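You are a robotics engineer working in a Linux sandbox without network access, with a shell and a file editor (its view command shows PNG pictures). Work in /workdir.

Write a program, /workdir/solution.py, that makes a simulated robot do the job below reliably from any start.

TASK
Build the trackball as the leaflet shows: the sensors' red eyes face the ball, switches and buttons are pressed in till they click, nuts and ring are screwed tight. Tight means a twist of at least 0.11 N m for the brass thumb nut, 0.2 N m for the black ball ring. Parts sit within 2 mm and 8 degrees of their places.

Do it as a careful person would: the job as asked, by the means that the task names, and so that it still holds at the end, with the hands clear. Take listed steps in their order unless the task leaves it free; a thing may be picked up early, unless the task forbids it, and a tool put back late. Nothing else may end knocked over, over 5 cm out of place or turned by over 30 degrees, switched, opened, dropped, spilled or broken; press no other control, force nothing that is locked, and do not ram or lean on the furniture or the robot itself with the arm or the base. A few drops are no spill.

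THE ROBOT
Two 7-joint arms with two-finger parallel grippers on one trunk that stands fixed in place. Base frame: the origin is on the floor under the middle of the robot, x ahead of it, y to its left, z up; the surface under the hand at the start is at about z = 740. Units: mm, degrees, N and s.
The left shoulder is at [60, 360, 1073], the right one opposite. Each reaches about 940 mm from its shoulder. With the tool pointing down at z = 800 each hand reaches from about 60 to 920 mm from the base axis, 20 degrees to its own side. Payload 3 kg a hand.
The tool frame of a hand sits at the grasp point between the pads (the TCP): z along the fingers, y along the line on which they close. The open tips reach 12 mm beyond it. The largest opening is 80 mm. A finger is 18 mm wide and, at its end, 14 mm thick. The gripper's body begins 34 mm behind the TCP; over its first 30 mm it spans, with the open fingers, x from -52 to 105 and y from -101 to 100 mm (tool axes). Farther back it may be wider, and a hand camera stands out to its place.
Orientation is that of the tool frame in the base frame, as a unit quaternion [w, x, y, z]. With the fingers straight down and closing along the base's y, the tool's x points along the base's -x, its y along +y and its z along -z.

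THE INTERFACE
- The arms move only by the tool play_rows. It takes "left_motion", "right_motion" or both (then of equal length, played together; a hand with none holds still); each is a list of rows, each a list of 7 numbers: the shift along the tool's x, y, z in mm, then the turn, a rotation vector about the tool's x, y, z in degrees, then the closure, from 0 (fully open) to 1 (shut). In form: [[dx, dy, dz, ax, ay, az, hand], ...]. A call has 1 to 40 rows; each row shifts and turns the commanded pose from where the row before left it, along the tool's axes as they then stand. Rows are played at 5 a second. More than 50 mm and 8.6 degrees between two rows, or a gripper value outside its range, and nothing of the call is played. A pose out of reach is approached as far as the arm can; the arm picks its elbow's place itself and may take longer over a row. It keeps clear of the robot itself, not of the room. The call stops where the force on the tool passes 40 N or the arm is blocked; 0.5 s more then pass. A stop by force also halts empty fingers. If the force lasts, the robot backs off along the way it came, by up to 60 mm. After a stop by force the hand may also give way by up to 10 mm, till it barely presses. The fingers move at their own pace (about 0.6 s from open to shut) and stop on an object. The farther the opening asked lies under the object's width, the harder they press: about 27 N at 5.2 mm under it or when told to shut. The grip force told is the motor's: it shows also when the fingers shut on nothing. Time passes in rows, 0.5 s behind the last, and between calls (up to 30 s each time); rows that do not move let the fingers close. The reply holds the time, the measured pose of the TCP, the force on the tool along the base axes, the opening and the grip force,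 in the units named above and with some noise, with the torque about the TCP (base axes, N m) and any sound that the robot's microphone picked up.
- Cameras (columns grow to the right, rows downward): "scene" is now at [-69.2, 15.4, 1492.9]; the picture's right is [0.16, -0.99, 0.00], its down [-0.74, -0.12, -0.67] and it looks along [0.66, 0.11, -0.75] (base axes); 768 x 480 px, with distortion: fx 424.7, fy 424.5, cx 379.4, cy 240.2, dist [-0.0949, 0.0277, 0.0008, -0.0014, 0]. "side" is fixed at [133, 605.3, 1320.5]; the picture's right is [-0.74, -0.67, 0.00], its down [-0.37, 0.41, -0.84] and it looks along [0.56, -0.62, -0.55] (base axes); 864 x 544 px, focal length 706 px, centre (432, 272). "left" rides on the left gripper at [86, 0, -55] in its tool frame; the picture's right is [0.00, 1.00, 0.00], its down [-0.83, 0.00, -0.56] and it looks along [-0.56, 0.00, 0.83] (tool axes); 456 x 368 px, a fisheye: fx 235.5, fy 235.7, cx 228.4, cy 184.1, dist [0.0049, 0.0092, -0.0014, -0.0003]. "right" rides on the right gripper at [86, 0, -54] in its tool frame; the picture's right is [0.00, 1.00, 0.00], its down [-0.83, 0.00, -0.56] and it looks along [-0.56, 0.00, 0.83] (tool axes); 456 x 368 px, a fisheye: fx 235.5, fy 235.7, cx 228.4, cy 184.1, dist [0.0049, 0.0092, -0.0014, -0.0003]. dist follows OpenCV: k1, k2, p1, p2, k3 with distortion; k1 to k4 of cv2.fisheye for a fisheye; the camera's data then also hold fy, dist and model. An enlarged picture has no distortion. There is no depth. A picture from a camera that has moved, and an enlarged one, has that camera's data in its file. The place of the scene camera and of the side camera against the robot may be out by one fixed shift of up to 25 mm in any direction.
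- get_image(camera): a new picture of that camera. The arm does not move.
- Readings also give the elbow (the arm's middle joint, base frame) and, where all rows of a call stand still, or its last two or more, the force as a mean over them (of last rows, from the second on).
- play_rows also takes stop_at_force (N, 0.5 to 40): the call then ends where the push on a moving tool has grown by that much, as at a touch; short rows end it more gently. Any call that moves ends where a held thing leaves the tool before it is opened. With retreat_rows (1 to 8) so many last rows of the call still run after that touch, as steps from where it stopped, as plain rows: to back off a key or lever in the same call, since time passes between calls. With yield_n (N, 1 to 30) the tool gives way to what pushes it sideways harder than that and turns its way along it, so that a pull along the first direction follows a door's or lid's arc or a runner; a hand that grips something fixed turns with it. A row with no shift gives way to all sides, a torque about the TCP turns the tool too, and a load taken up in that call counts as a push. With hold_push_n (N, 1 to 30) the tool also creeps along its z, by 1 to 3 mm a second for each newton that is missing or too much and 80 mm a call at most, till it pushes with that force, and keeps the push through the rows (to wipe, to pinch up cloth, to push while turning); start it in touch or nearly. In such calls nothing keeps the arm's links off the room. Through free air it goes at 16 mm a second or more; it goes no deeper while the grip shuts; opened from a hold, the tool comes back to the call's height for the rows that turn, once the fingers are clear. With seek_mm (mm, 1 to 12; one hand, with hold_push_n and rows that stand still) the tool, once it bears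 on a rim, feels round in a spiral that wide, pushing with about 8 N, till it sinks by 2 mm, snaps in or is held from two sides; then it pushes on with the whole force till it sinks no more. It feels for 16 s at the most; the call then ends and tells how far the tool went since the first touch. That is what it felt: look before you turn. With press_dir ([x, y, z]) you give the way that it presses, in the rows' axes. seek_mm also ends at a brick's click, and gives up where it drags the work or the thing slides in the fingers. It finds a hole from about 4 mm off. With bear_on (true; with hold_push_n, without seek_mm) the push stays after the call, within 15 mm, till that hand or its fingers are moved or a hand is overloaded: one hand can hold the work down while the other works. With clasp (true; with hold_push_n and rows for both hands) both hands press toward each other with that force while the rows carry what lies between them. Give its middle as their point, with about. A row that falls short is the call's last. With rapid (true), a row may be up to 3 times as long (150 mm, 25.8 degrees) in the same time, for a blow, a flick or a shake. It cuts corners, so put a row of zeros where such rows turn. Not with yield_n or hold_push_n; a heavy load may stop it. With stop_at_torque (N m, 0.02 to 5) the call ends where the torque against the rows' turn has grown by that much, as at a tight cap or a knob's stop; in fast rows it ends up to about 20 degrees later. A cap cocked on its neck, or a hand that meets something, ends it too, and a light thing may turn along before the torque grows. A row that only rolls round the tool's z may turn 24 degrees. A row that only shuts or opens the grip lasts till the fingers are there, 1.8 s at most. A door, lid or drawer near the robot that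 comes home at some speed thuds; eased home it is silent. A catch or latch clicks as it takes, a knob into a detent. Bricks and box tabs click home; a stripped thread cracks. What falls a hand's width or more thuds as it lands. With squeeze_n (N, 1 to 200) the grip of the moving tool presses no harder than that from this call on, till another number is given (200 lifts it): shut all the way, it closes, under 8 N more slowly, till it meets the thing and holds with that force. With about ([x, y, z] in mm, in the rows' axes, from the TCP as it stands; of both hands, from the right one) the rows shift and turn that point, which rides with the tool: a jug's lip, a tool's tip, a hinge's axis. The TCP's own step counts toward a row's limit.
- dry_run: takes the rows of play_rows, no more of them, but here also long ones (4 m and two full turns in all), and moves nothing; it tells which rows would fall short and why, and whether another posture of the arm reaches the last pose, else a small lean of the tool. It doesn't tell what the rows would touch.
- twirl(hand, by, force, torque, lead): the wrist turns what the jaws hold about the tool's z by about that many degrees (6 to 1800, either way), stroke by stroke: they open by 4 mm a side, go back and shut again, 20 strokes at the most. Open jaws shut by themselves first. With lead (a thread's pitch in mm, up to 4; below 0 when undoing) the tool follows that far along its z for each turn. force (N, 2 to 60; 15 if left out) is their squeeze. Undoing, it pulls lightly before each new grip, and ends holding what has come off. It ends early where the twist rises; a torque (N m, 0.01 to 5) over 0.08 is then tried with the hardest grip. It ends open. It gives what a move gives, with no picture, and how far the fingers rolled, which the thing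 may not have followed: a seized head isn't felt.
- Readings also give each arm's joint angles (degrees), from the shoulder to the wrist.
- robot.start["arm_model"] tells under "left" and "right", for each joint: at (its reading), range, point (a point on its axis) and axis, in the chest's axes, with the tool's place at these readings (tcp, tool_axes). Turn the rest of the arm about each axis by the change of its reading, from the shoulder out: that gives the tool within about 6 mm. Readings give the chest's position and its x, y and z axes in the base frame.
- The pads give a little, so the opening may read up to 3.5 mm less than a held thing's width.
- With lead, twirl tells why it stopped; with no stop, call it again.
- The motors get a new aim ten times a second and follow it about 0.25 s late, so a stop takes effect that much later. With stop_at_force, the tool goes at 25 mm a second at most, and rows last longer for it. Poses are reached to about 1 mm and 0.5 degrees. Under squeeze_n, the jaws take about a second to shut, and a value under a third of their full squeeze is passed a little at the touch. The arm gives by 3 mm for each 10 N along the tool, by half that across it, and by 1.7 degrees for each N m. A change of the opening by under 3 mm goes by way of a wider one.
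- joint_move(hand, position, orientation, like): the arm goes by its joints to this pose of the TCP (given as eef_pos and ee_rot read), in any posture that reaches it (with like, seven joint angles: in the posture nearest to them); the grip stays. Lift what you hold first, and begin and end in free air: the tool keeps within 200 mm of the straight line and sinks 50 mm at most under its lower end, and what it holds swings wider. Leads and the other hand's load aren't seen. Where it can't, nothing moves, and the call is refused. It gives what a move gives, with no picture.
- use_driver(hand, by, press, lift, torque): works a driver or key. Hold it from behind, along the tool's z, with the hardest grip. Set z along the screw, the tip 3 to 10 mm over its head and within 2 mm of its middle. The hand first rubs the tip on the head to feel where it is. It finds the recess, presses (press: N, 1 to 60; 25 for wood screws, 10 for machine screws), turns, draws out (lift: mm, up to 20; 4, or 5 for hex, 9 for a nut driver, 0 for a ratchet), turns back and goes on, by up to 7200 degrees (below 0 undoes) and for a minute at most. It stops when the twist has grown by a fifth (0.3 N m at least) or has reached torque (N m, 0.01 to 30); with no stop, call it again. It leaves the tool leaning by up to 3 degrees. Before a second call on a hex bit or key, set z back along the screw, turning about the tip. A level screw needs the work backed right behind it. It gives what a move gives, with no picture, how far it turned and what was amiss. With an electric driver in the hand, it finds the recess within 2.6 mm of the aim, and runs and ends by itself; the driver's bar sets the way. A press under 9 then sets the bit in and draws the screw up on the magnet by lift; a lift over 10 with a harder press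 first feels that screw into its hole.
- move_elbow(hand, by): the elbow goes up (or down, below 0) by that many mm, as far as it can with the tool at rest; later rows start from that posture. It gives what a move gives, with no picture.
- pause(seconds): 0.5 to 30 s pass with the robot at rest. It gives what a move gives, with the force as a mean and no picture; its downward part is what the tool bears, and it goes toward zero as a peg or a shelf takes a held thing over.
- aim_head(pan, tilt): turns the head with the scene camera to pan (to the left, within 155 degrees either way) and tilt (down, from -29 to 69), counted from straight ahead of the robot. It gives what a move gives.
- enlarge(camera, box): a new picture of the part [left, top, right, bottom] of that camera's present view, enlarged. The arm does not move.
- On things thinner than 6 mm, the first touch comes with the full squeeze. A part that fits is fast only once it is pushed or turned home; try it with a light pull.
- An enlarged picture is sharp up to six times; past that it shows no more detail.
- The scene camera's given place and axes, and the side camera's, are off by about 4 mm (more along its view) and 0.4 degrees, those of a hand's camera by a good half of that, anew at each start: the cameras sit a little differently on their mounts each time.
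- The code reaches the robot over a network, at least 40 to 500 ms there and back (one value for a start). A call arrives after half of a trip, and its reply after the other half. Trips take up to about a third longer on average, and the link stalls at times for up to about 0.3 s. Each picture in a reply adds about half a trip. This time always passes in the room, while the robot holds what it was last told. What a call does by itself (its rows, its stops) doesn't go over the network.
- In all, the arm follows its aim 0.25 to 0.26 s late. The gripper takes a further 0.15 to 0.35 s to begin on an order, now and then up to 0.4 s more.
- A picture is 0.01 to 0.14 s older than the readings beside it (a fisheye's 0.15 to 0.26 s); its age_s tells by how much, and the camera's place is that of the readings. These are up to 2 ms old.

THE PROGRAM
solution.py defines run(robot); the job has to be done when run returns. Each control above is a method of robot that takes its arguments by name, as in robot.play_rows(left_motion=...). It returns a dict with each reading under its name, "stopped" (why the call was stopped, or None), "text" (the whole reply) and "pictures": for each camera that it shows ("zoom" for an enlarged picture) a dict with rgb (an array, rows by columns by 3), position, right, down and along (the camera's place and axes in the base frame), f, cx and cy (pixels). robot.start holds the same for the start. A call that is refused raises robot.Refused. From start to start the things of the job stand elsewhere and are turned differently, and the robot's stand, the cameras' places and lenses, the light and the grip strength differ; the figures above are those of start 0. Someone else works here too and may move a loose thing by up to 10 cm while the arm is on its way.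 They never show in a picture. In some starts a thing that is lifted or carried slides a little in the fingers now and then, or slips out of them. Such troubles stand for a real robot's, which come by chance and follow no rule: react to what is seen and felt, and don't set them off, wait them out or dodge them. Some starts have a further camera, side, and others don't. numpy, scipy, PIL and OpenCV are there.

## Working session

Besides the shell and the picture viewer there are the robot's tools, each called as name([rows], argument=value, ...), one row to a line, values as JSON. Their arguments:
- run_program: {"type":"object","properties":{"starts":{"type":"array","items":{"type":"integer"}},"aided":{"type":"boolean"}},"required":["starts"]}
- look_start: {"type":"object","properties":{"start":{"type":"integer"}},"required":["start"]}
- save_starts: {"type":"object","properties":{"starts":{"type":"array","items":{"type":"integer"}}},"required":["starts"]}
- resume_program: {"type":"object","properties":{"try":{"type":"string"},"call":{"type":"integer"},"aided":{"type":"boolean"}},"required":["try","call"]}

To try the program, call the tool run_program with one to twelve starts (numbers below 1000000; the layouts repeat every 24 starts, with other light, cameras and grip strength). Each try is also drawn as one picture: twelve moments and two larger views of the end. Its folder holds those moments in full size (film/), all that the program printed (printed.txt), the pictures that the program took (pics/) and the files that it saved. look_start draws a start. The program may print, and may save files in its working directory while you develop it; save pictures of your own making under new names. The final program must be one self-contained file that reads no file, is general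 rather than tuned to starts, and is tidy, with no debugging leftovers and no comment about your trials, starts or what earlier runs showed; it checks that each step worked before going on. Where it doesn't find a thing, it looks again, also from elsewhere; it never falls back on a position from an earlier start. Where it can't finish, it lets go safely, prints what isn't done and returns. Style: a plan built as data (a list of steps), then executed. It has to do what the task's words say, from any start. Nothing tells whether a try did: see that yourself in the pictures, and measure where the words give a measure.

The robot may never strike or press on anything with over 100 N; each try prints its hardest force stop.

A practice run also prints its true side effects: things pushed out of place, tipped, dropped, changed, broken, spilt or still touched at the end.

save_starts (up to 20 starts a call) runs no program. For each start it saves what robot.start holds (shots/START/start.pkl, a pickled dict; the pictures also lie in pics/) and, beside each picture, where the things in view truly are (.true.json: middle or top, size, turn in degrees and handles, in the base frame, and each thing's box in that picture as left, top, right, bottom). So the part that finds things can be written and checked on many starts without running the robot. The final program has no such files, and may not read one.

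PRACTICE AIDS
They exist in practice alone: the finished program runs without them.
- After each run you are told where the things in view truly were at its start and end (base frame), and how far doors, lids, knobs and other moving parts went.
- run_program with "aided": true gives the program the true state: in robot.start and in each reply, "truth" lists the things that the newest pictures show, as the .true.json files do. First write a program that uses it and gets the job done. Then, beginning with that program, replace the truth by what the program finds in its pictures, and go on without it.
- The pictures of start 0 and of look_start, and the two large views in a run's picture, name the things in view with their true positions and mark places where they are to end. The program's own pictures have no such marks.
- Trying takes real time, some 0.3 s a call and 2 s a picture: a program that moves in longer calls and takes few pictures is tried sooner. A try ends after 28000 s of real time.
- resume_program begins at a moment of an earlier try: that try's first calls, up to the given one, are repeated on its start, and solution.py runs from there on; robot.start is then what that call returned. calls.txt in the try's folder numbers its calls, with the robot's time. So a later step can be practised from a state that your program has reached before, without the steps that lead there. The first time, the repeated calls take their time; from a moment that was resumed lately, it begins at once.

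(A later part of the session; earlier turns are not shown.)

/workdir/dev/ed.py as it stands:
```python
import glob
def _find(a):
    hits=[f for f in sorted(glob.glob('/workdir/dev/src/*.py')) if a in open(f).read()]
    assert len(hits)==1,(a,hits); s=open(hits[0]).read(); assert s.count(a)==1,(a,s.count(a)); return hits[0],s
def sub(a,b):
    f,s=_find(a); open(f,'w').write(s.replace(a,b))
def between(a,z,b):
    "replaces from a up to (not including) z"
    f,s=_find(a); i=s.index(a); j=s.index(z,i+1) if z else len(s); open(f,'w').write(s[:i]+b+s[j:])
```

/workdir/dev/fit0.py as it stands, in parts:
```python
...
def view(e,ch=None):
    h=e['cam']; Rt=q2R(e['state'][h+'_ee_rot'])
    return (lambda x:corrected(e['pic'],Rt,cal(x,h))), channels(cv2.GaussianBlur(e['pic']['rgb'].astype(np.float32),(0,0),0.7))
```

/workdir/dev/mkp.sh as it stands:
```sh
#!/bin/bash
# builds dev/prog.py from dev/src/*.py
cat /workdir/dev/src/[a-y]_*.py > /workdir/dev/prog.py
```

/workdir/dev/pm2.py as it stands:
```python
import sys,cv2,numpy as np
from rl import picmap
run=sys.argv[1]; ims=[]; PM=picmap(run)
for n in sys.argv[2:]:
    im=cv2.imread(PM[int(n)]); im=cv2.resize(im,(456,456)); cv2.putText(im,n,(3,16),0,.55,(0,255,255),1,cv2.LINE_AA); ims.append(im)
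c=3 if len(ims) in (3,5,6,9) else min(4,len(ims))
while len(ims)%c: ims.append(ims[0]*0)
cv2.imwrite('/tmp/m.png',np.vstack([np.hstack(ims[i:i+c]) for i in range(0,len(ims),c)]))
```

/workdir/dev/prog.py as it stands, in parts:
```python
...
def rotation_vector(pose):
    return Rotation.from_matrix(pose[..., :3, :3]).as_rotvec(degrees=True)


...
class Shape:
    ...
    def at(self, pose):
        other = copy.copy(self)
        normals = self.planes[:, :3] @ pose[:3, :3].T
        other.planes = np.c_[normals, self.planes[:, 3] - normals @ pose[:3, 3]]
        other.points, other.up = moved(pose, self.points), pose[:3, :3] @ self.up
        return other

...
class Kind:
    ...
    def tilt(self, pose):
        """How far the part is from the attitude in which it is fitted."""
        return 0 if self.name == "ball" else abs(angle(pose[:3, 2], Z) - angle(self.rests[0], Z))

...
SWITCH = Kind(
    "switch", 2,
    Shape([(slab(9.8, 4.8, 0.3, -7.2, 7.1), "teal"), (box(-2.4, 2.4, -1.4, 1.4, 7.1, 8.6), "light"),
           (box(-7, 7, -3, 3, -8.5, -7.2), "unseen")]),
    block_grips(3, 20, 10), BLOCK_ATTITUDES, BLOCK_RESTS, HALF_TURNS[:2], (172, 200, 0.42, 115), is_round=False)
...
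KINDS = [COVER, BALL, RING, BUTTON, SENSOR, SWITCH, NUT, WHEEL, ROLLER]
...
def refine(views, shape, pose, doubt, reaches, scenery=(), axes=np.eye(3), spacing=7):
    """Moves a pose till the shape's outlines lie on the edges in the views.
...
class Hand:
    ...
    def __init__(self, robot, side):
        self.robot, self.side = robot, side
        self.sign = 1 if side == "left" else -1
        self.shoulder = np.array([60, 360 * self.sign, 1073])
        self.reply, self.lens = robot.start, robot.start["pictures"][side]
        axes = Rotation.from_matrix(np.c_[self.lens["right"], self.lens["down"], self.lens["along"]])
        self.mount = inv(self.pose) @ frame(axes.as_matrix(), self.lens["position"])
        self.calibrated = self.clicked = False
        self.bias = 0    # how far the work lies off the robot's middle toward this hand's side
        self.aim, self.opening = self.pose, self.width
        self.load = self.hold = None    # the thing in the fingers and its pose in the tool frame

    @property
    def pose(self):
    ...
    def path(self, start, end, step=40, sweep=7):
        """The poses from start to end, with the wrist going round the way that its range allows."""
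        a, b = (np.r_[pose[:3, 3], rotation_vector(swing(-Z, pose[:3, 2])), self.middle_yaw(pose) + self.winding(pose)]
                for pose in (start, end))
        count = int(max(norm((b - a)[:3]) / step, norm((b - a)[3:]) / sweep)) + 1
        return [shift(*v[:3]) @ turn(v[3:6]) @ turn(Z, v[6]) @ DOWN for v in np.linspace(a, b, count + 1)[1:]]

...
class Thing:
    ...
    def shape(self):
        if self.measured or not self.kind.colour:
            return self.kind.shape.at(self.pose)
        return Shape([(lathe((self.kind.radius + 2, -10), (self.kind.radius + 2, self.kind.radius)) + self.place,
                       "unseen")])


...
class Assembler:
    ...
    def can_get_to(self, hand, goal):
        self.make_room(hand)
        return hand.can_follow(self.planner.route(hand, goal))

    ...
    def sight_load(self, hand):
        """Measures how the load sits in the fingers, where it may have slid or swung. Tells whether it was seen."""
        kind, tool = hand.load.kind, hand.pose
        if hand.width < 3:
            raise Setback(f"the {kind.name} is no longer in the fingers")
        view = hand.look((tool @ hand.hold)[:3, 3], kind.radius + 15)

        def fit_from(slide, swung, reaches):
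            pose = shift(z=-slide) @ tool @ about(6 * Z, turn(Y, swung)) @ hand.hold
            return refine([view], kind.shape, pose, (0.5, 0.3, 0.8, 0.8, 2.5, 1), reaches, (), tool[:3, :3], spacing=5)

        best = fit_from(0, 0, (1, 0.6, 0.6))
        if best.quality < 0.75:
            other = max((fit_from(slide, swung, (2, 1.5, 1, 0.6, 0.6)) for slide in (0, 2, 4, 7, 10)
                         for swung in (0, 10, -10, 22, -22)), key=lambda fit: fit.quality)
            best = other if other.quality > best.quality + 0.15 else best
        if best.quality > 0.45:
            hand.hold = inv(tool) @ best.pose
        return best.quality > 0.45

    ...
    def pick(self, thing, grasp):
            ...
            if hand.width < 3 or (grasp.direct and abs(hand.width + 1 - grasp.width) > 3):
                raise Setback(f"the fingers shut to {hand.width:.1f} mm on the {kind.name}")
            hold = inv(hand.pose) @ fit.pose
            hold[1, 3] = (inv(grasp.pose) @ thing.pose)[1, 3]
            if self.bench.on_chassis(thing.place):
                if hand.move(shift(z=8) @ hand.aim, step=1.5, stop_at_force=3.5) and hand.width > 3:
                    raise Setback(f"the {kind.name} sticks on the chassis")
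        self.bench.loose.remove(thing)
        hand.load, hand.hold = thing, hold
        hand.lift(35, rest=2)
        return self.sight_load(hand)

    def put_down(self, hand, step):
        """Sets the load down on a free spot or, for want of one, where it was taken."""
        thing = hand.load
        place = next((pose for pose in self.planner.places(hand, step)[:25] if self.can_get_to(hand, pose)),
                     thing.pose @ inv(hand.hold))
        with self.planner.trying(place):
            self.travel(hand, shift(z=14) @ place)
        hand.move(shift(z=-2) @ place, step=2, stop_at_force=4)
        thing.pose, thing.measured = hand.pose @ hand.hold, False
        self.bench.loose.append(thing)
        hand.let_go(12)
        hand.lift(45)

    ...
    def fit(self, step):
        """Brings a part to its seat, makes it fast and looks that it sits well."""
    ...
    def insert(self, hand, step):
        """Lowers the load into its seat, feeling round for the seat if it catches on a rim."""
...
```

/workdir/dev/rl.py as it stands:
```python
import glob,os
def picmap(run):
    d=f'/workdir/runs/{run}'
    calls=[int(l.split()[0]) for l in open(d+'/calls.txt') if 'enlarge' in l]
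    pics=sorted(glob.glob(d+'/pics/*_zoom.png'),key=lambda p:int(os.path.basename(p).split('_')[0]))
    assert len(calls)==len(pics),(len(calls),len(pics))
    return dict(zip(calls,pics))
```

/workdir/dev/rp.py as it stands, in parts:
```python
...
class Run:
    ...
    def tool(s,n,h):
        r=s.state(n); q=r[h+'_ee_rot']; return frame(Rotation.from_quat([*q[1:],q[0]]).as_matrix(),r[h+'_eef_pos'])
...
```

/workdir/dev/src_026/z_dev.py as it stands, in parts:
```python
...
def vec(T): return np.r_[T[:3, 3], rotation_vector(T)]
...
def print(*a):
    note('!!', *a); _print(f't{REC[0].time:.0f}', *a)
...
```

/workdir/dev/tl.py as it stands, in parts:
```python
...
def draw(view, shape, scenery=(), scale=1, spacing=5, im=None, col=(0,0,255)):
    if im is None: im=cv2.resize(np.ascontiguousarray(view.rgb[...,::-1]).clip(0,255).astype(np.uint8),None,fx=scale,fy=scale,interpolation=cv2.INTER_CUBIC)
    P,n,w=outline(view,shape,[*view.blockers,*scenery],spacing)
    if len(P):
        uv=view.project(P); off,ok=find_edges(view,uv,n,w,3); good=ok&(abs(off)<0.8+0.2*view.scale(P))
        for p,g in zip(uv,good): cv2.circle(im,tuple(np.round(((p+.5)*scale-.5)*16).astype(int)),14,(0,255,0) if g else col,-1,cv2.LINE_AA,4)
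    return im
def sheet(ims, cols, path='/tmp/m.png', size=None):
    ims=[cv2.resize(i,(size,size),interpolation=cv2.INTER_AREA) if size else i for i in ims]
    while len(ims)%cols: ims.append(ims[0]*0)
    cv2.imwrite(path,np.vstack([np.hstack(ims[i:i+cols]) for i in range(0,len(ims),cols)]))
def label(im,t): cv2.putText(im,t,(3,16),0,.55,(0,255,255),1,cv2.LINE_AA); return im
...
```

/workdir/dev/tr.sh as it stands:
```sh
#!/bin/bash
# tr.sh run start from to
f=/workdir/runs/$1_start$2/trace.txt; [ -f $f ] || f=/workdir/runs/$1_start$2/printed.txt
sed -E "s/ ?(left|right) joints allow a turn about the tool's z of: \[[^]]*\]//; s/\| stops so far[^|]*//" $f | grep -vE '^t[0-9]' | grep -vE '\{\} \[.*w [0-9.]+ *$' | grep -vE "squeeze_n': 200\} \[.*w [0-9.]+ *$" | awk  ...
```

```bash
cd /workdir/dev; python3 pm2.py 028_start70 386 388 392 398; cat > t57.py <<'E'
from rp import *
r=Run('028_start70')
for n in range(388,404):
    name,k,rep=r.log[n]
    if name=='play_rows':
        T=r.tool(n,'left'); print(n,name,len(k.get('left_motion',[])),T[:3,3],'z axis',T[:3,2],'x axis',T[:3,0],'F',rep['left_force'],'T',rep['left_torque'])
    else: print(n,name,[(t['centre'],t['tilt']) for t in rep.get('truth',[]) if 'switch' in t['name']], rep['text'][:100] if name=='dry_run' else '')
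E
python3 t57.py; ./tr.sh 026 22 | grep -A14 "== fit switch" | grep -E "==|grasp|recog|load" | cut -c1-150
```

```text
388 enlarge [([797.0, 73.0, 755.0], 0), ([599.0, -50.0, 768.0], 0)] 
389 dry_run [([797.0, 73.0, 755.0], 0), ([599.0, -50.0, 768.0], 0)] every row is in reach
390 play_rows 8 [795.7  73.  820. ] z axis [ 0.37  0.19 -0.91] x axis [-0.81 -0.41 -0.41] F [0.0, -0.3, 0.3] T [0.02, -0.02, 0.02]
391 play_rows 8 [795.9  72.3 792.4] z axis [ 0.37  0.19 -0.91] x axis [-0.81 -0.41 -0.41] F [0.2, -1.0, -0.1] T [0.0, 0.01, 0.02]
392 enlarge [([797.0, 73.0, 755.0], 0), ([599.0, -50.0, 768.0], 0)] 
393 play_rows 3 [796.3  72.8 778.3] z axis [ 0.37  0.19 -0.91] x axis [-0.81 -0.41 -0.41] F [0.1, 0.1, -0.1] T [-0.02, 0.0, -0.01]
394 play_rows 9 [796.4  72.4 761.9] z axis [ 0.37  0.19 -0.91] x axis [-0.81 -0.41 -0.42] F [-1.3, -0.3, 3.1] T [0.03, 0.02, -0.05]
395 play_rows 1 [796.3  72.4 761.9] z axis [ 0.37  0.19 -0.91] x axis [-0.81 -0.41 -0.42] F [1.6, 0.6, 2.3] T [0.05, -0.01, -0.02]
396 play_rows 1 [795.8  72.7 761.8] z axis [ 0.37  0.19 -0.91] x axis [-0.81 -0.41 -0.42] F [-1.1, 0.7, 3.7] T [0.02, 0.02, -0.02]
397 play_rows 5 [796.5  72.6 795.8] z axis [ 0.37  0.19 -0.91] x axis [-0.81 -0.41 -0.42] F [-0.1, -0.4, -0.5] T [0.0, -0.01, -0.01]
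398 enlarge [([797.0, 73.0, 789.0], 0), ([599.0, -50.0, 768.0], 0)] 
399 play_rows 7 [793.   70.1 831.5] z axis [ 0.67  0.34 -0.66] x axis [-0.59 -0.3  -0.75] F [-0.3, -0.4, -0.8] T [0.0, 0.0, -0.01]
400 play_rows 14 [792.2  72.4 785.3] z axis [ 0.67  0.33 -0.67] x axis [-0.6  -0.3  -0.75] F [-0.2, 1.3, 0.8] T [-0.03, 0.08, -0.02]
401 play_rows 3 [792.   71.6 814.8] z axis [ 0.67  0.34 -0.66] x axis [-0.59 -0.29 -0.75] F [1.1, 0.1, 0.0] T [0.03, 0.0, 0.0]
402 play_rows 4 [792.9  70.4 833.1] z axis [ 0.67  0.33 -0.66] x axis [-0.59 -0.3  -0.75] F [-0.4, -0.8, 0.6] T [0.01, 0.03, 0.0]
403 play_rows 14 [793.7  70.6 785.8] z axis [ 0.67  0.33 -0.66] x axis [-0.59 -0.3  -0.75] F [-0.9, -0.5, -1.1] T [0.01, -0.07, -0.03]
[190 t382] == fit switch 1
[195 t393]   recognise switch 2 q0.96 [566.75  -3.95 754.84] tilt 1
[196 t393]   grasp left c13 [566.86  -3.99 765.84] tilt1 wind-21 w10 op26 direct True
[204 t410]   load True q0.94 [ 0.1  -0.01 10.41] w 9.1 tilt 1.2
[206 t413]   load True q0.96 [ 0.37 -0.02 10.2 ] w 9.1 tilt 0.3
[210 t418]   load True q0.95 [ 0.62 -0.06 10.05] w 9.1 tilt 0.1
[216 t428] == fit switch 2
[222 t441]   recognise switch 2 q0.97 [797.01  72.57 754.63] tilt 1
[223 t441]   grasp left c123 [795.9   71.97 760.88] tilt24 wind93 w20 op36 direct False
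[232 t460]   load True q0.90 [ 2.64 -0.03  7.3 ] w 19.3 tilt 22.4Traceback (most recent call last):
  File "/workdir/dev/pm2.py", line 5, in <module>
    im=cv2.imread(PM[int(n)]); im=cv2.resize(im,(456,456)); cv2.putText(im,n,(3,16),0,.55,(0,255,255),1,cv2.LINE_AA); ims.append(im)
                  ~~^^^^^^^^
KeyError: 386
```

View /tmp/m.png

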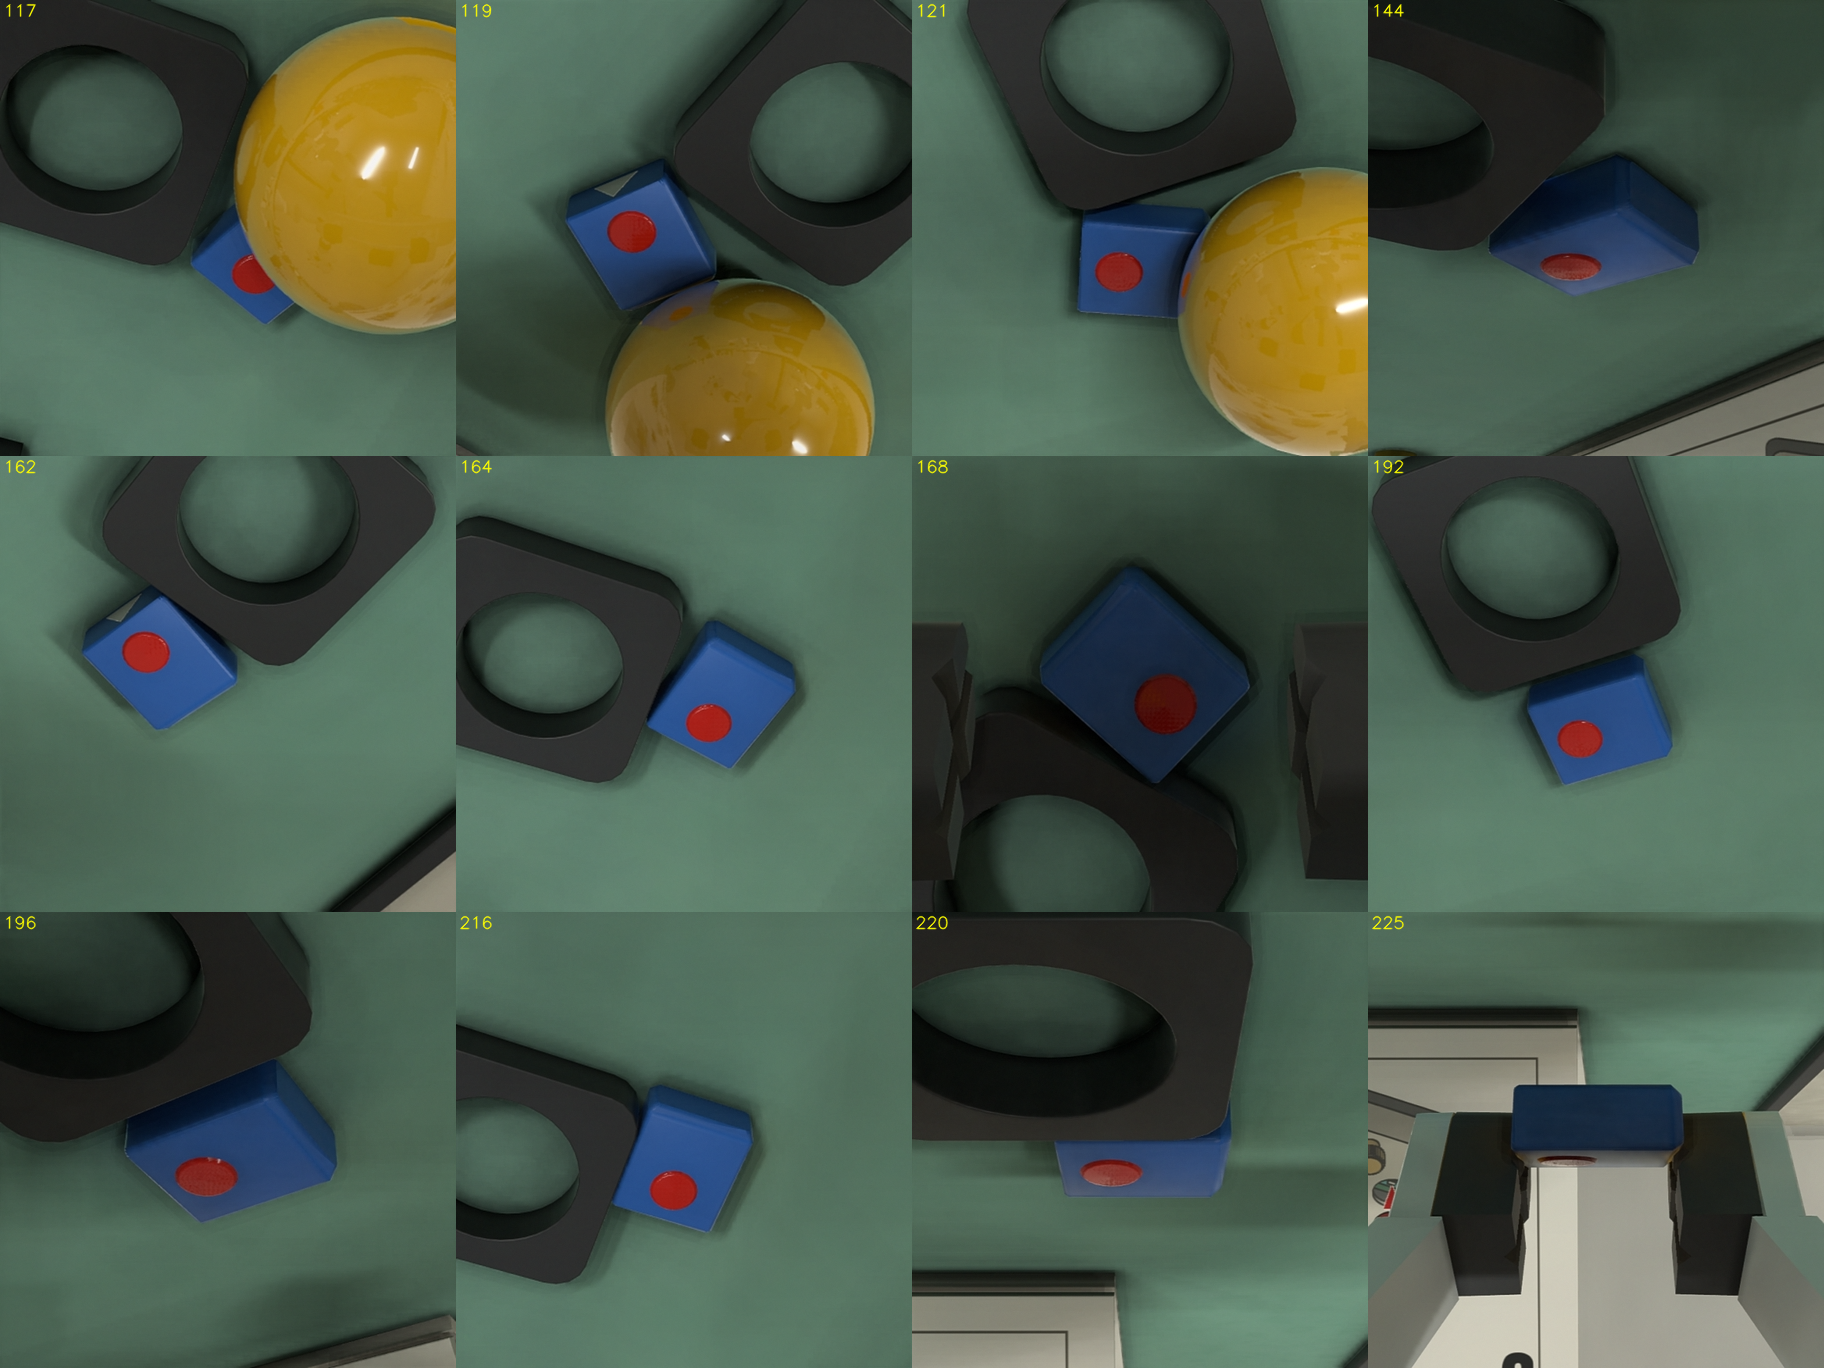

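```bash
cd /workdir/dev; cat > t58.py <<'E'
from rp import *
r=Run('028_start70'); n=398
v=r.view(n); tool=v.tool
v0=r.view(392)
p0=[f for f in r.fits if f[0]==392][-1][2]; print('pick fit',vec(p0),[f[3] for f in r.fits if f[0]==392])
hold=inv(r.tool(396,'left'))@p0; print('hold',vec(hold))
ims=[label(draw(v0,SWITCH.shape.at(p0)),'pick'),label(draw(v,SWITCH.shape.at(tool@hold)),'prior')]
for f in r.fits:
    if f[0]==n: print(f[1],'q%.2f'%f[3],(inv(tool)@f[2])[:3,3],'tilt %.1f'%SWITCH.tilt(f[2]))
F=[f for f in r.fits if f[0]==n]
ims+=[label(draw(v,SWITCH.shape.at(F[0][2])),'first'),label(draw(v,SWITCH.shape.at(max(F,key=lambda f:f[3])[2])),'best')]
sheet(ims,2,size=640)
E
python3 t58.py
```

```text
pick fit [797.2   73.11 755.22  -0.3   -0.64 116.69] [0.8686868686868687]
hold [   1.45   -0.26    6.58 -114.08 -113.98   24.43]
fit_from q0.70 [ 1.46 -0.01  7.4 ] tilt 0.3
fit_from q0.69 [1.44 0.02 7.42] tilt 0.1
fit_from q0.52 [1.59 0.15 6.91] tilt 8.8
fit_from q0.69 [1.12 0.02 7.68] tilt 2.3
fit_from q0.94 [1.56 0.04 7.91] tilt 23.3
fit_from q0.58 [ 0.91 -0.02  7.5 ] tilt 26.0
fit_from q0.71 [1.67 0.   7.25] tilt 0.3
fit_from q0.56 [1.85 0.02 7.85] tilt 9.6
fit_from q0.70 [1.33 0.02 7.54] tilt 2.2
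fit_from q0.94 [1.83 0.04 7.75] tilt 23.3
fit_from q0.52 [1.66 0.01 8.4 ] tilt 23.8
fit_from q0.71 [ 1.88 -0.03  7.11] tilt 0.4
fit_from q0.56 [2.15 0.   7.7 ] tilt 10.7
fit_from q0.52 [ 2.   -0.03  7.79] tilt 10.6
fit_from q0.94 [2.1  0.04 7.58] tilt 23.1
fit_from q0.17 [ 2.43  0.01 10.7 ] tilt 22.0
fit_from q0.17 [ 4.07  0.01 13.3 ] tilt 0.2
fit_from q0.19 [ 3.9   0.02 12.15] tilt 9.3
fit_from q0.18 [ 3.74  0.03 13.17] tilt 10.1
fit_from q0.19 [ 4.37  0.01 12.76] tilt 21.6
fit_from q0.13 [ 4.    0.04 14.44] tilt 22.9
fit_from q0.11 [ 5.42  0.02 15.9 ] tilt 0.1
fit_from q0.14 [ 5.56  0.04 15.52] tilt 9.9
fit_from q0.09 [ 5.55  0.06 16.37] tilt 10.9
fit_from q0.14 [ 5.75  0.05 15.02] tilt 21.5
fit_from q0.06 [ 5.17  0.09 16.4 ] tilt 22.4
```

View /tmp/m.png

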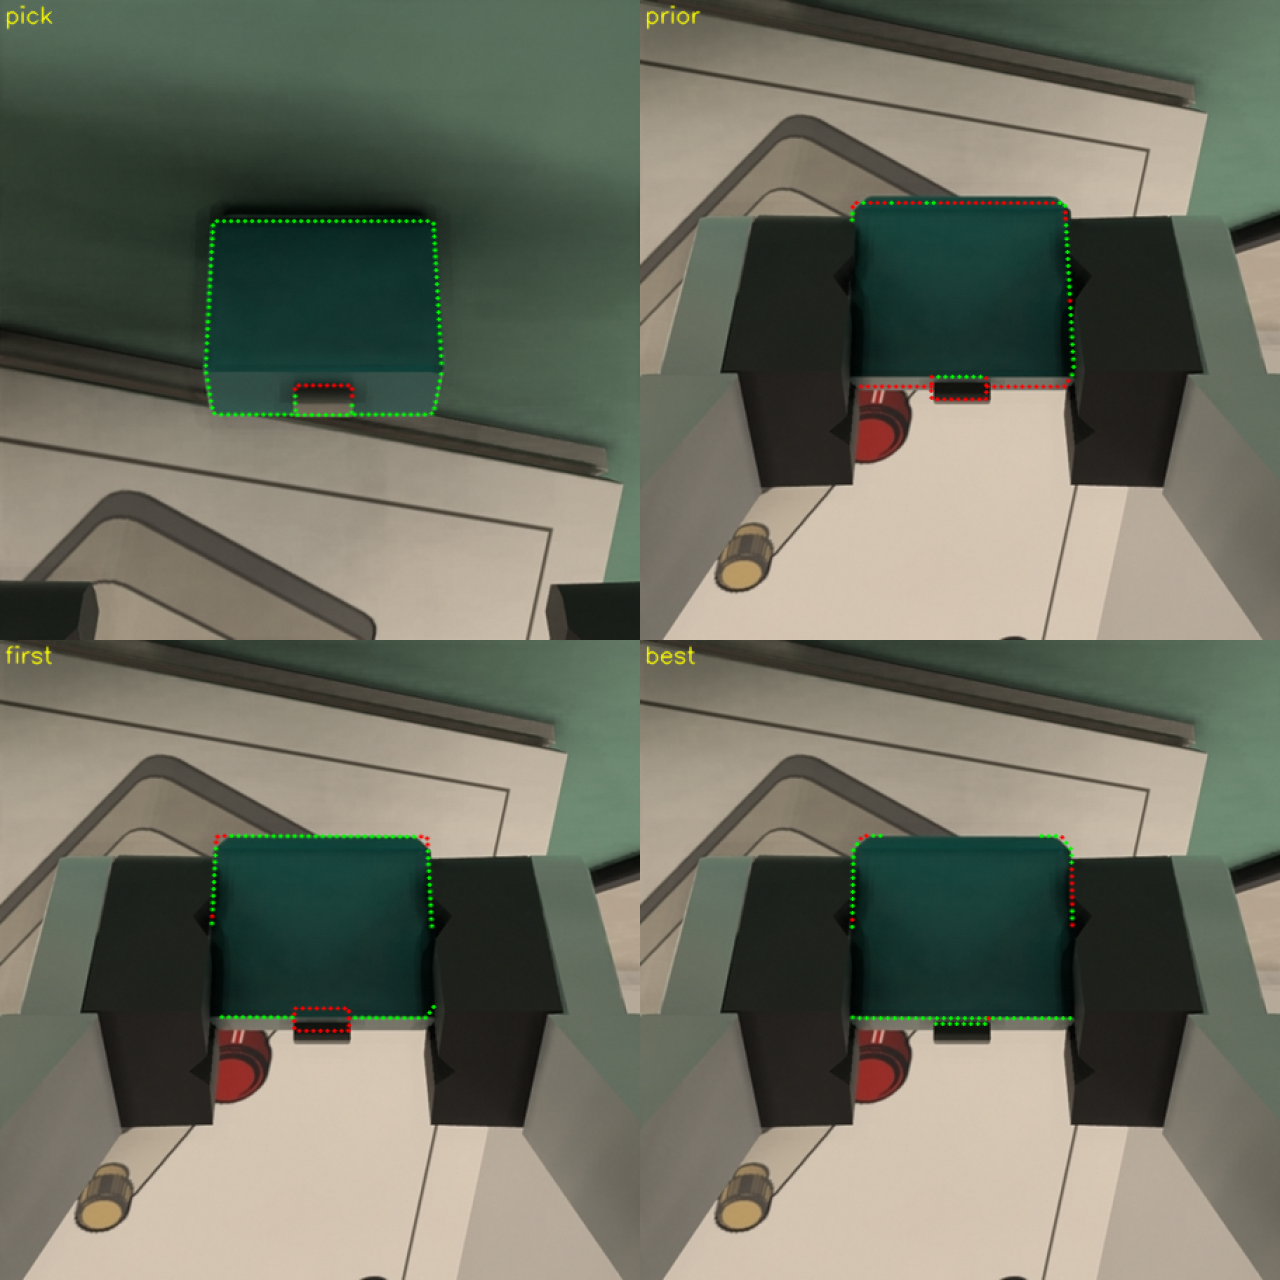

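```bash
cd /workdir/dev; cat > t59.py <<'E'
# all sight_load calls that went to the second search: first fit against the best other
from rp import *
import glob,re,os
from multiprocessing import Pool
K={k.name:k for k in KINDS}
def one(d):
    run=os.path.basename(d); out=[]
    try: r=Run(run)
    except Exception as e: return []
    by={}
    for f in r.fits:
        if f[1]=='fit_from': by.setdefault(f[0],[]).append(f)
    kinds={}; cur=None
    for l in open(d+'/trace.txt'):
        m=re.match(r'\[(\d+) t\d+\] +load (\w+) q\S+ \[(.*)\] w (\S+)',l)
        if m: kinds[int(m[1])]=float(m[4])
    for n,F in by.items():
        if len(F)<26 or n not in kinds: continue
        first,other=F[0],max(F[1:26],key=lambda f:f[3])
        if other[3]<=first[3]+.15: continue
        v=r.view(n); tool=v.tool
        best=max(((k,refine([v],k.shape,other[2],(.01,)*6,(0.6,),(),tool[:3,:3],spacing=5)) for k in KINDS),key=lambda e:-abs(e[1].quality-other[3]))
        k,fo=best; ff=refine([v],k.shape,first[2],(.01,)*6,(0.6,),(),tool[:3,:3],spacing=5)
        T=[t for t in r.log[n][2].get('truth',[]) if k.name in t['name'] and norm(t['centre']-other[2][:3,3])<25]
        rel=inv(tool)@other[2]@inv(first[2])@tool
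        out.append(f'{run} {n} {k.name} first q{first[3]:.2f} {ff.matched}/{ff.total} other q{other[3]:.2f} {fo.matched}/{fo.total} swing {rotation_vector(rel)[1]:.0f} dz {other[2][2,3]-first[2][2,3]:.1f} tilts {k.tilt(first[2]):.0f}/{k.tilt(other[2]):.0f} z {first[2][2,3]:.1f}/{other[2][2,3]:.1f} true {[(t["centre"][2],t["tilt"]) for t in T]}')
    return out
with Pool(2) as p:
    for o in p.imap(one,sorted(glob.glob('/workdir/runs/02[2-8]_start*'))):
        if o: print('\n'.join(o),flush=True)
E
timeout 550 python3 t59.py
```

```text
022_start28 219 cover first q0.49 123/249 other q0.66 170/251 swing -0 dz 0.1 tilts 0/0 z 826.9/827.0 true [(816.0, 0)]
022_start30 78 roller first q0.08 8/115 other q0.90 94/101 swing -6 dz -6.6 tilts 0/5 z 795.3/788.7 true [(789.0, 7)]
022_start31 25 roller first q0.32 39/114 other q0.67 81/119 swing 4 dz 0.7 tilts 0/3 z 794.6/795.2 true [(796.0, 18)]
022_start32 198 switch first q0.54 53/95 other q0.94 89/92 swing -1 dz -1.7 tilts 1/2 z 808.1/806.3 true [(807.0, 2)]
022_start32 413 nut first q0.18 14/75 other q0.95 79/79 swing 2 dz -2.2 tilts 1/0 z 838.8/836.6 true [(836.0, 0)]
022_start32 480 nut first q0.59 50/80 other q0.79 72/91 swing 1 dz 0.1 tilts 90/89 z 790.7/790.8 true [(790.0, 90)]
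022_start33 821 ring first q0.57 108/187 other q0.74 141/188 swing -1 dz 0.3 tilts 1/0 z 789.6/789.9 true [(789.0, 0)]
023_start48 76 roller first q0.34 40/109 other q0.77 91/110 swing 2 dz -1.2 tilts 2/0 z 810.2/809.0 true [(809.0, 11)]
023_start51 216 sensor first q0.34 39/111 other q0.96 109/109 swing -0 dz 0.9 tilts 1/1 z 793.3/794.3 true [(794.0, 0)]
023_start51 401 cover first q0.15 38/252 other q0.61 148/251 swing -4 dz -0.2 tilts 26/26 z 826.6/826.4 true [(815.0, 24)]
023_start51 403 cover first q0.61 157/252 other q0.87 222/253 swing -1 dz -1.3 tilts 0/2 z 827.9/826.6 true [(815.0, 2)]
023_start54 27 roller first q0.22 27/111 other q0.73 80/108 swing 0 dz -2.3 tilts 1/0 z 809.7/807.3 true [(808.0, 11)]
023_start54 48 roller first q0.75 90/110 other q0.90 103/111 swing 2 dz -0.6 tilts 2/0 z 792.6/792.0 true [(792.0, 12)]
023_start57 481 cover first q0.34 75/214 other q0.69 148/217 swing 0 dz 0.6 tilts 1/0 z 799.8/800.4 true [(789.0, 0)]
023_start57 829 ring first q0.56 113/196 other q0.74 149/198 swing -1 dz 0.4 tilts 1/0 z 788.8/789.2 true [(788.0, 0)]
023_start58 672 button first q0.17 33/218 other q0.88 197/220 swing 7 dz -0.7 tilts 91/84 z 789.4/788.8 true [(789.0, 90)]
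023_start59 104 roller first q0.28 34/141 other q0.94 134/140 swing 0 dz -1.0 tilts 28/28 z 814.9/813.9 true [(814.0, 29)]
024_start48 152 wheel first q0.43 40/91 other q0.74 84/111 swing 0 dz -3.8 tilts 0/0 z 828.4/824.6 true [(825.0, 15)]
024_start48 261 switch first q0.46 45/91 other q0.96 97/97 swing -2 dz 1.1 tilts 90/92 z 791.8/792.9 true [(793.0, 90)]
024_start48 281 switch first q0.60 61/97 other q0.96 96/96 swing -0 dz -1.1 tilts 0/0 z 809.6/808.6 true [(808.0, 1)]
024_start48 332 nut first q0.17 10/77 other q0.94 76/77 swing -1 dz -1.2 tilts 1/0 z 837.8/836.6 true [(836.0, 1)]
024_start49 483 cover first q0.43 100/251 other q0.90 223/245 swing -1 dz -0.9 tilts 2/3 z 801.5/800.5 true [(789.0, 3)]
024_start51 399 cover first q0.68 154/253 other q0.95 245/255 swing -1 dz -0.9 tilts 2/3 z 799.1/798.2 true [(787.0, 3)]
024_start52 1172 roller first q0.69 82/117 other q0.86 92/115 swing -22 dz -1.0 tilts 0/0 z 787.8/786.8 true [(788.0, 11)]
024_start53 182 sensor first q0.66 58/86 other q0.86 78/87 swing 13 dz -1.9 tilts 1/12 z 794.4/792.5 true [(794.0, 0)]
024_start53 991 ball first q0.65 115/167 other q0.81 138/167 swing 22 dz 0.4 tilts 0/0 z 798.2/798.6 true [(798.0, 0)]
024_start54 801 button first q0.40 50/120 other q0.66 75/116 swing 2 dz 0.4 tilts 154/152 z 794.5/794.8 true [(794.0, 155)]
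024_start54 822 button first q0.67 70/100 other q0.87 86/97 swing -5 dz 1.2 tilts 175/180 z 783.6/784.8 true [(784.0, 180)]
024_start55 102 roller first q0.23 29/113 other q0.65 79/122 swing 11 dz 1.5 tilts 20/9 z 791.5/793.0 true [(795.0, 24)]
024_start55 876 ring first q0.47 88/183 other q0.89 164/181 swing -2 dz -6.9 tilts 1/1 z 830.6/823.7 true [(824.0, 1)]
024_start56 571 roller first q0.22 16/99 other q0.67 71/102 swing -10 dz 0.2 tilts 1/1 z 789.1/789.3 true [(790.0, 109)]
024_start58 706 button first q0.48 56/112 other q0.85 97/111 swing -2 dz -0.4 tilts 91/88 z 790.2/789.9 true [(789.0, 90)]
024_start59 1169 switch first q0.48 56/120 other q0.88 93/109 swing 12 dz 1.0 tilts 26/24 z 786.2/787.2 true [(787.0, 26)]
026_start12 762 ball first q0.66 122/166 other q0.84 142/167 swing 8 dz 0.7 tilts 0/0 z 796.5/797.2 true []
026_start15 297 cover first q0.51 85/164 other q0.71 123/168 swing 1 dz 0.5 tilts 1/1 z 806.9/807.4 true []
026_start15 324 nut first q0.31 20/73 other q0.95 76/76 swing -0 dz -5.2 tilts 0/1 z 838.7/833.4 true []
026_start15 593 ball first q0.71 121/166 other q0.95 162/168 swing -10 dz 0.8 tilts 0/0 z 804.8/805.5 true []
026_start18 27 roller first q0.65 89/112 other q0.84 97/112 swing 2 dz -0.8 tilts 2/1 z 795.2/794.3 true []
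026_start18 161 wheel first q0.41 35/93 other q0.79 89/111 swing 1 dz -3.8 tilts 1/1 z 828.0/824.1 true []
026_start19 202 switch first q0.60 62/98 other q0.96 97/97 swing 0 dz -1.1 tilts 0/1 z 778.3/777.2 true []
026_start19 349 nut first q0.13 13/72 other q0.95 77/77 swing -0 dz -5.2 tilts 0/1 z 791.3/786.1 true []
026_start21 105 sensor first q0.75 99/129 other q0.91 116/133 swing 2 dz -0.1 tilts 1/2 z 790.9/790.8 true []
026_start22 232 switch first q0.74 84/112 other q0.90 75/79 swing 21 dz -0.5 tilts 1/22 z 789.6/789.2 true []
026_start22 585 ball first q0.44 72/166 other q0.83 137/163 swing 11 dz -1.7 tilts 0/0 z 804.0/802.3 true []
026_start23 147 sensor first q0.72 84/111 other q0.89 96/110 swing 0 dz -0.7 tilts 1/1 z 793.9/793.2 true []
028_start60 81 roller first q0.07 9/111 other q0.85 94/105 swing -21 dz -9.2 tilts 1/23 z 794.5/785.3 true [(784.0, 29)]
028_start60 564 cover first q0.24 64/246 other q0.88 219/244 swing -2 dz -1.3 tilts 2/4 z 798.5/797.2 true [(786.0, 4)]
028_start61 103 roller first q0.61 75/111 other q0.80 82/112 swing 4 dz -1.6 tilts 1/4 z 789.4/787.7 true [(789.0, 34)]
028_start66 205 sensor first q0.75 50/63 other q0.92 60/61 swing -2 dz -1.6 tilts 90/88 z 783.1/781.5 true [(783.0, 90)]
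028_start67 129 sensor first q0.09 7/77 other q0.25 22/89 swing -23 dz 1.4 tilts 89/77 z 786.9/788.3 true [(786.0, 90)]
028_start67 174 sensor first q0.64 54/81 other q0.94 79/80 swing 13 dz -1.7 tilts 89/102 z 777.4/775.7 true [(778.0, 90)]
028_start69 280 wheel first q0.53 50/91 other q0.82 79/96 swing -10 dz -4.9 tilts 1/1 z 828.0/823.1 true [(824.0, 47)]
028_start70 158 sensor first q0.27 38/146 other q0.97 145/150 swing -2 dz -1.0 tilts 2/1 z 811.1/810.1 true [(809.0, 0)]
028_start70 398 switch first q0.70 74/103 other q0.94 74/75 swing 23 dz -0.5 tilts 0/23 z 788.5/788.0 true [(789.0, 0)]
028_start71 587 nut first q0.16 13/73 other q0.93 74/77 swing -1 dz -5.1 tilts 0/1 z 838.4/833.3 true [(833.0, 3)]
028_start71 685 ball first q0.68 115/167 other q0.88 148/168 swing 1 dz 0.7 tilts 0/0 z 805.0/805.7 true [(806.0, 1)]
```

```bash
cd /workdir/dev; python3 - <<'E'
from ed import *
sub('''            other = max((fit_from(slide, swung, (2, 1.5, 1, 0.6, 0.6)) for slide in (0, 2, 4, 7, 10)
                         for swung in (0, 10, -10, 22, -22)), key=lambda fit: fit.quality)
''','''            swings = (0, 10, -10, 22, -22) if best.quality < 0.5 else (0,)    # one picture tells little of a swing
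            other = max((fit_from(slide, swung, (2, 1.5, 1, 0.6, 0.6)) for slide in (0, 2, 4, 7, 10)
                         for swung in swings), key=lambda fit: fit.quality)
''')
sub('''        self.load = self.hold = None    # the thing in the fingers and its pose in the tool frame
''','''        self.load = self.hold = None    # the thing in the fingers and its pose in the tool frame
        self.source = None              # the tool pose at which that was taken
''')
sub('''        hand.load, hand.hold = thing, hold
''','''        hand.load, hand.hold, hand.source = thing, hold, hand.pose
''')
sub('''if self.can_get_to(hand, pose)),
                     thing.pose @ inv(hand.hold))''','''if self.can_get_to(hand, pose)), hand.source)''')
E
sh mkp.sh; ./tr.sh 028 67 0 9999 200 | awk '/DROP wheel/{f=1} f' | head -14; python3 - <<'E'
import sys; sys.path.insert(0,'/workdir/dev')
from rl import picmap
for r,a,b in (('028_start67',255,285),('028_start66',664,673),('028_start71',756,764),('028_start63',708,763)): print(r,[n for n in picmap(r) if a<=n<=b])
E
```

```text
[239 t536] DROP wheel speed 16 row 11 at [609.35 -69.38 826.3 ]
[240 t536] !! scroll wheel: injected drop
[240 t536] == recover scroll wheel
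[250 t545] stock True [633.1  -77.94 759.4    0.    -0.     0.67] [('cover', 586, -238, 0.99), ('ball', 690, 81, 0.85), ('ring', 759, -282, 0.59), ('button', 498, 197, 0.96), ('button', 472, 71, 0.86)
[250 t545] MISS wheel [618.0, -84.0, 770.0] tilt 72
[250 t545] == fit scroll wheel
[255 t570]   recognise wheel 2 q0.25 [597.22 -66.36 770.39] tilt 4
[259 t579]   recognise wheel 2 q0.18 [ 585.77 -135.02  750.21] tilt 3
[263 t587]   recognise wheel 2 q0.88 [617.58 -84.48 769.76] tilt 61
[263 t587]   grasp None
[263 t587] !! scroll wheel: there is no room to grip the wheel
[263 t587] == recover scroll wheel
[273 t601] stock True [632.65 -77.67 759.4    0.    -0.     0.7 ] [('cover', 586, -238, 0.98), ('ball', 690, 82, 0.75), ('ring', 759, -282, 0.55), ('button', 496, 197, 0.97), ('button', 470, 71, 0.93)
[273 t601] seen wheel [618.0, -84.0, 770.0] tilt 72
028_start67 [255, 257, 259, 261, 263, 266, 267, 268, 269, 270, 271, 272, 273, 276, 278, 281, 282, 283, 284, 285]
028_start66 [664, 668, 670, 672]
028_start71 [756, 759, 761, 763]
028_start63 [708, 711, 713, 716, 718, 720, 722, 726, 728, 731, 733, 735, 737, 742, 743, 744, 745, 746, 747, 748, 749, 752, 754, 757, 760, 762]
```

```bash
cd /workdir/dev; python3 - <<'E'
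from rp import *
ims=[]
for run,ns in (('028_start67',(261,263)),('028_start66',(668,670,672)),('028_start71',(759,761)),('028_start63',(711,713,760,762))):
    r=Run(run)
    for n in ns: ims.append(label(r.view(n).rgb[...,::-1].copy(),f'{run[-2:]} {n}'))
r=Run('026_start14'); ims.append(label(r.view(646).rgb[...,::-1].copy(),'upright'))
sheet(ims,4,size=440)
E
```

```text
(no output)
```

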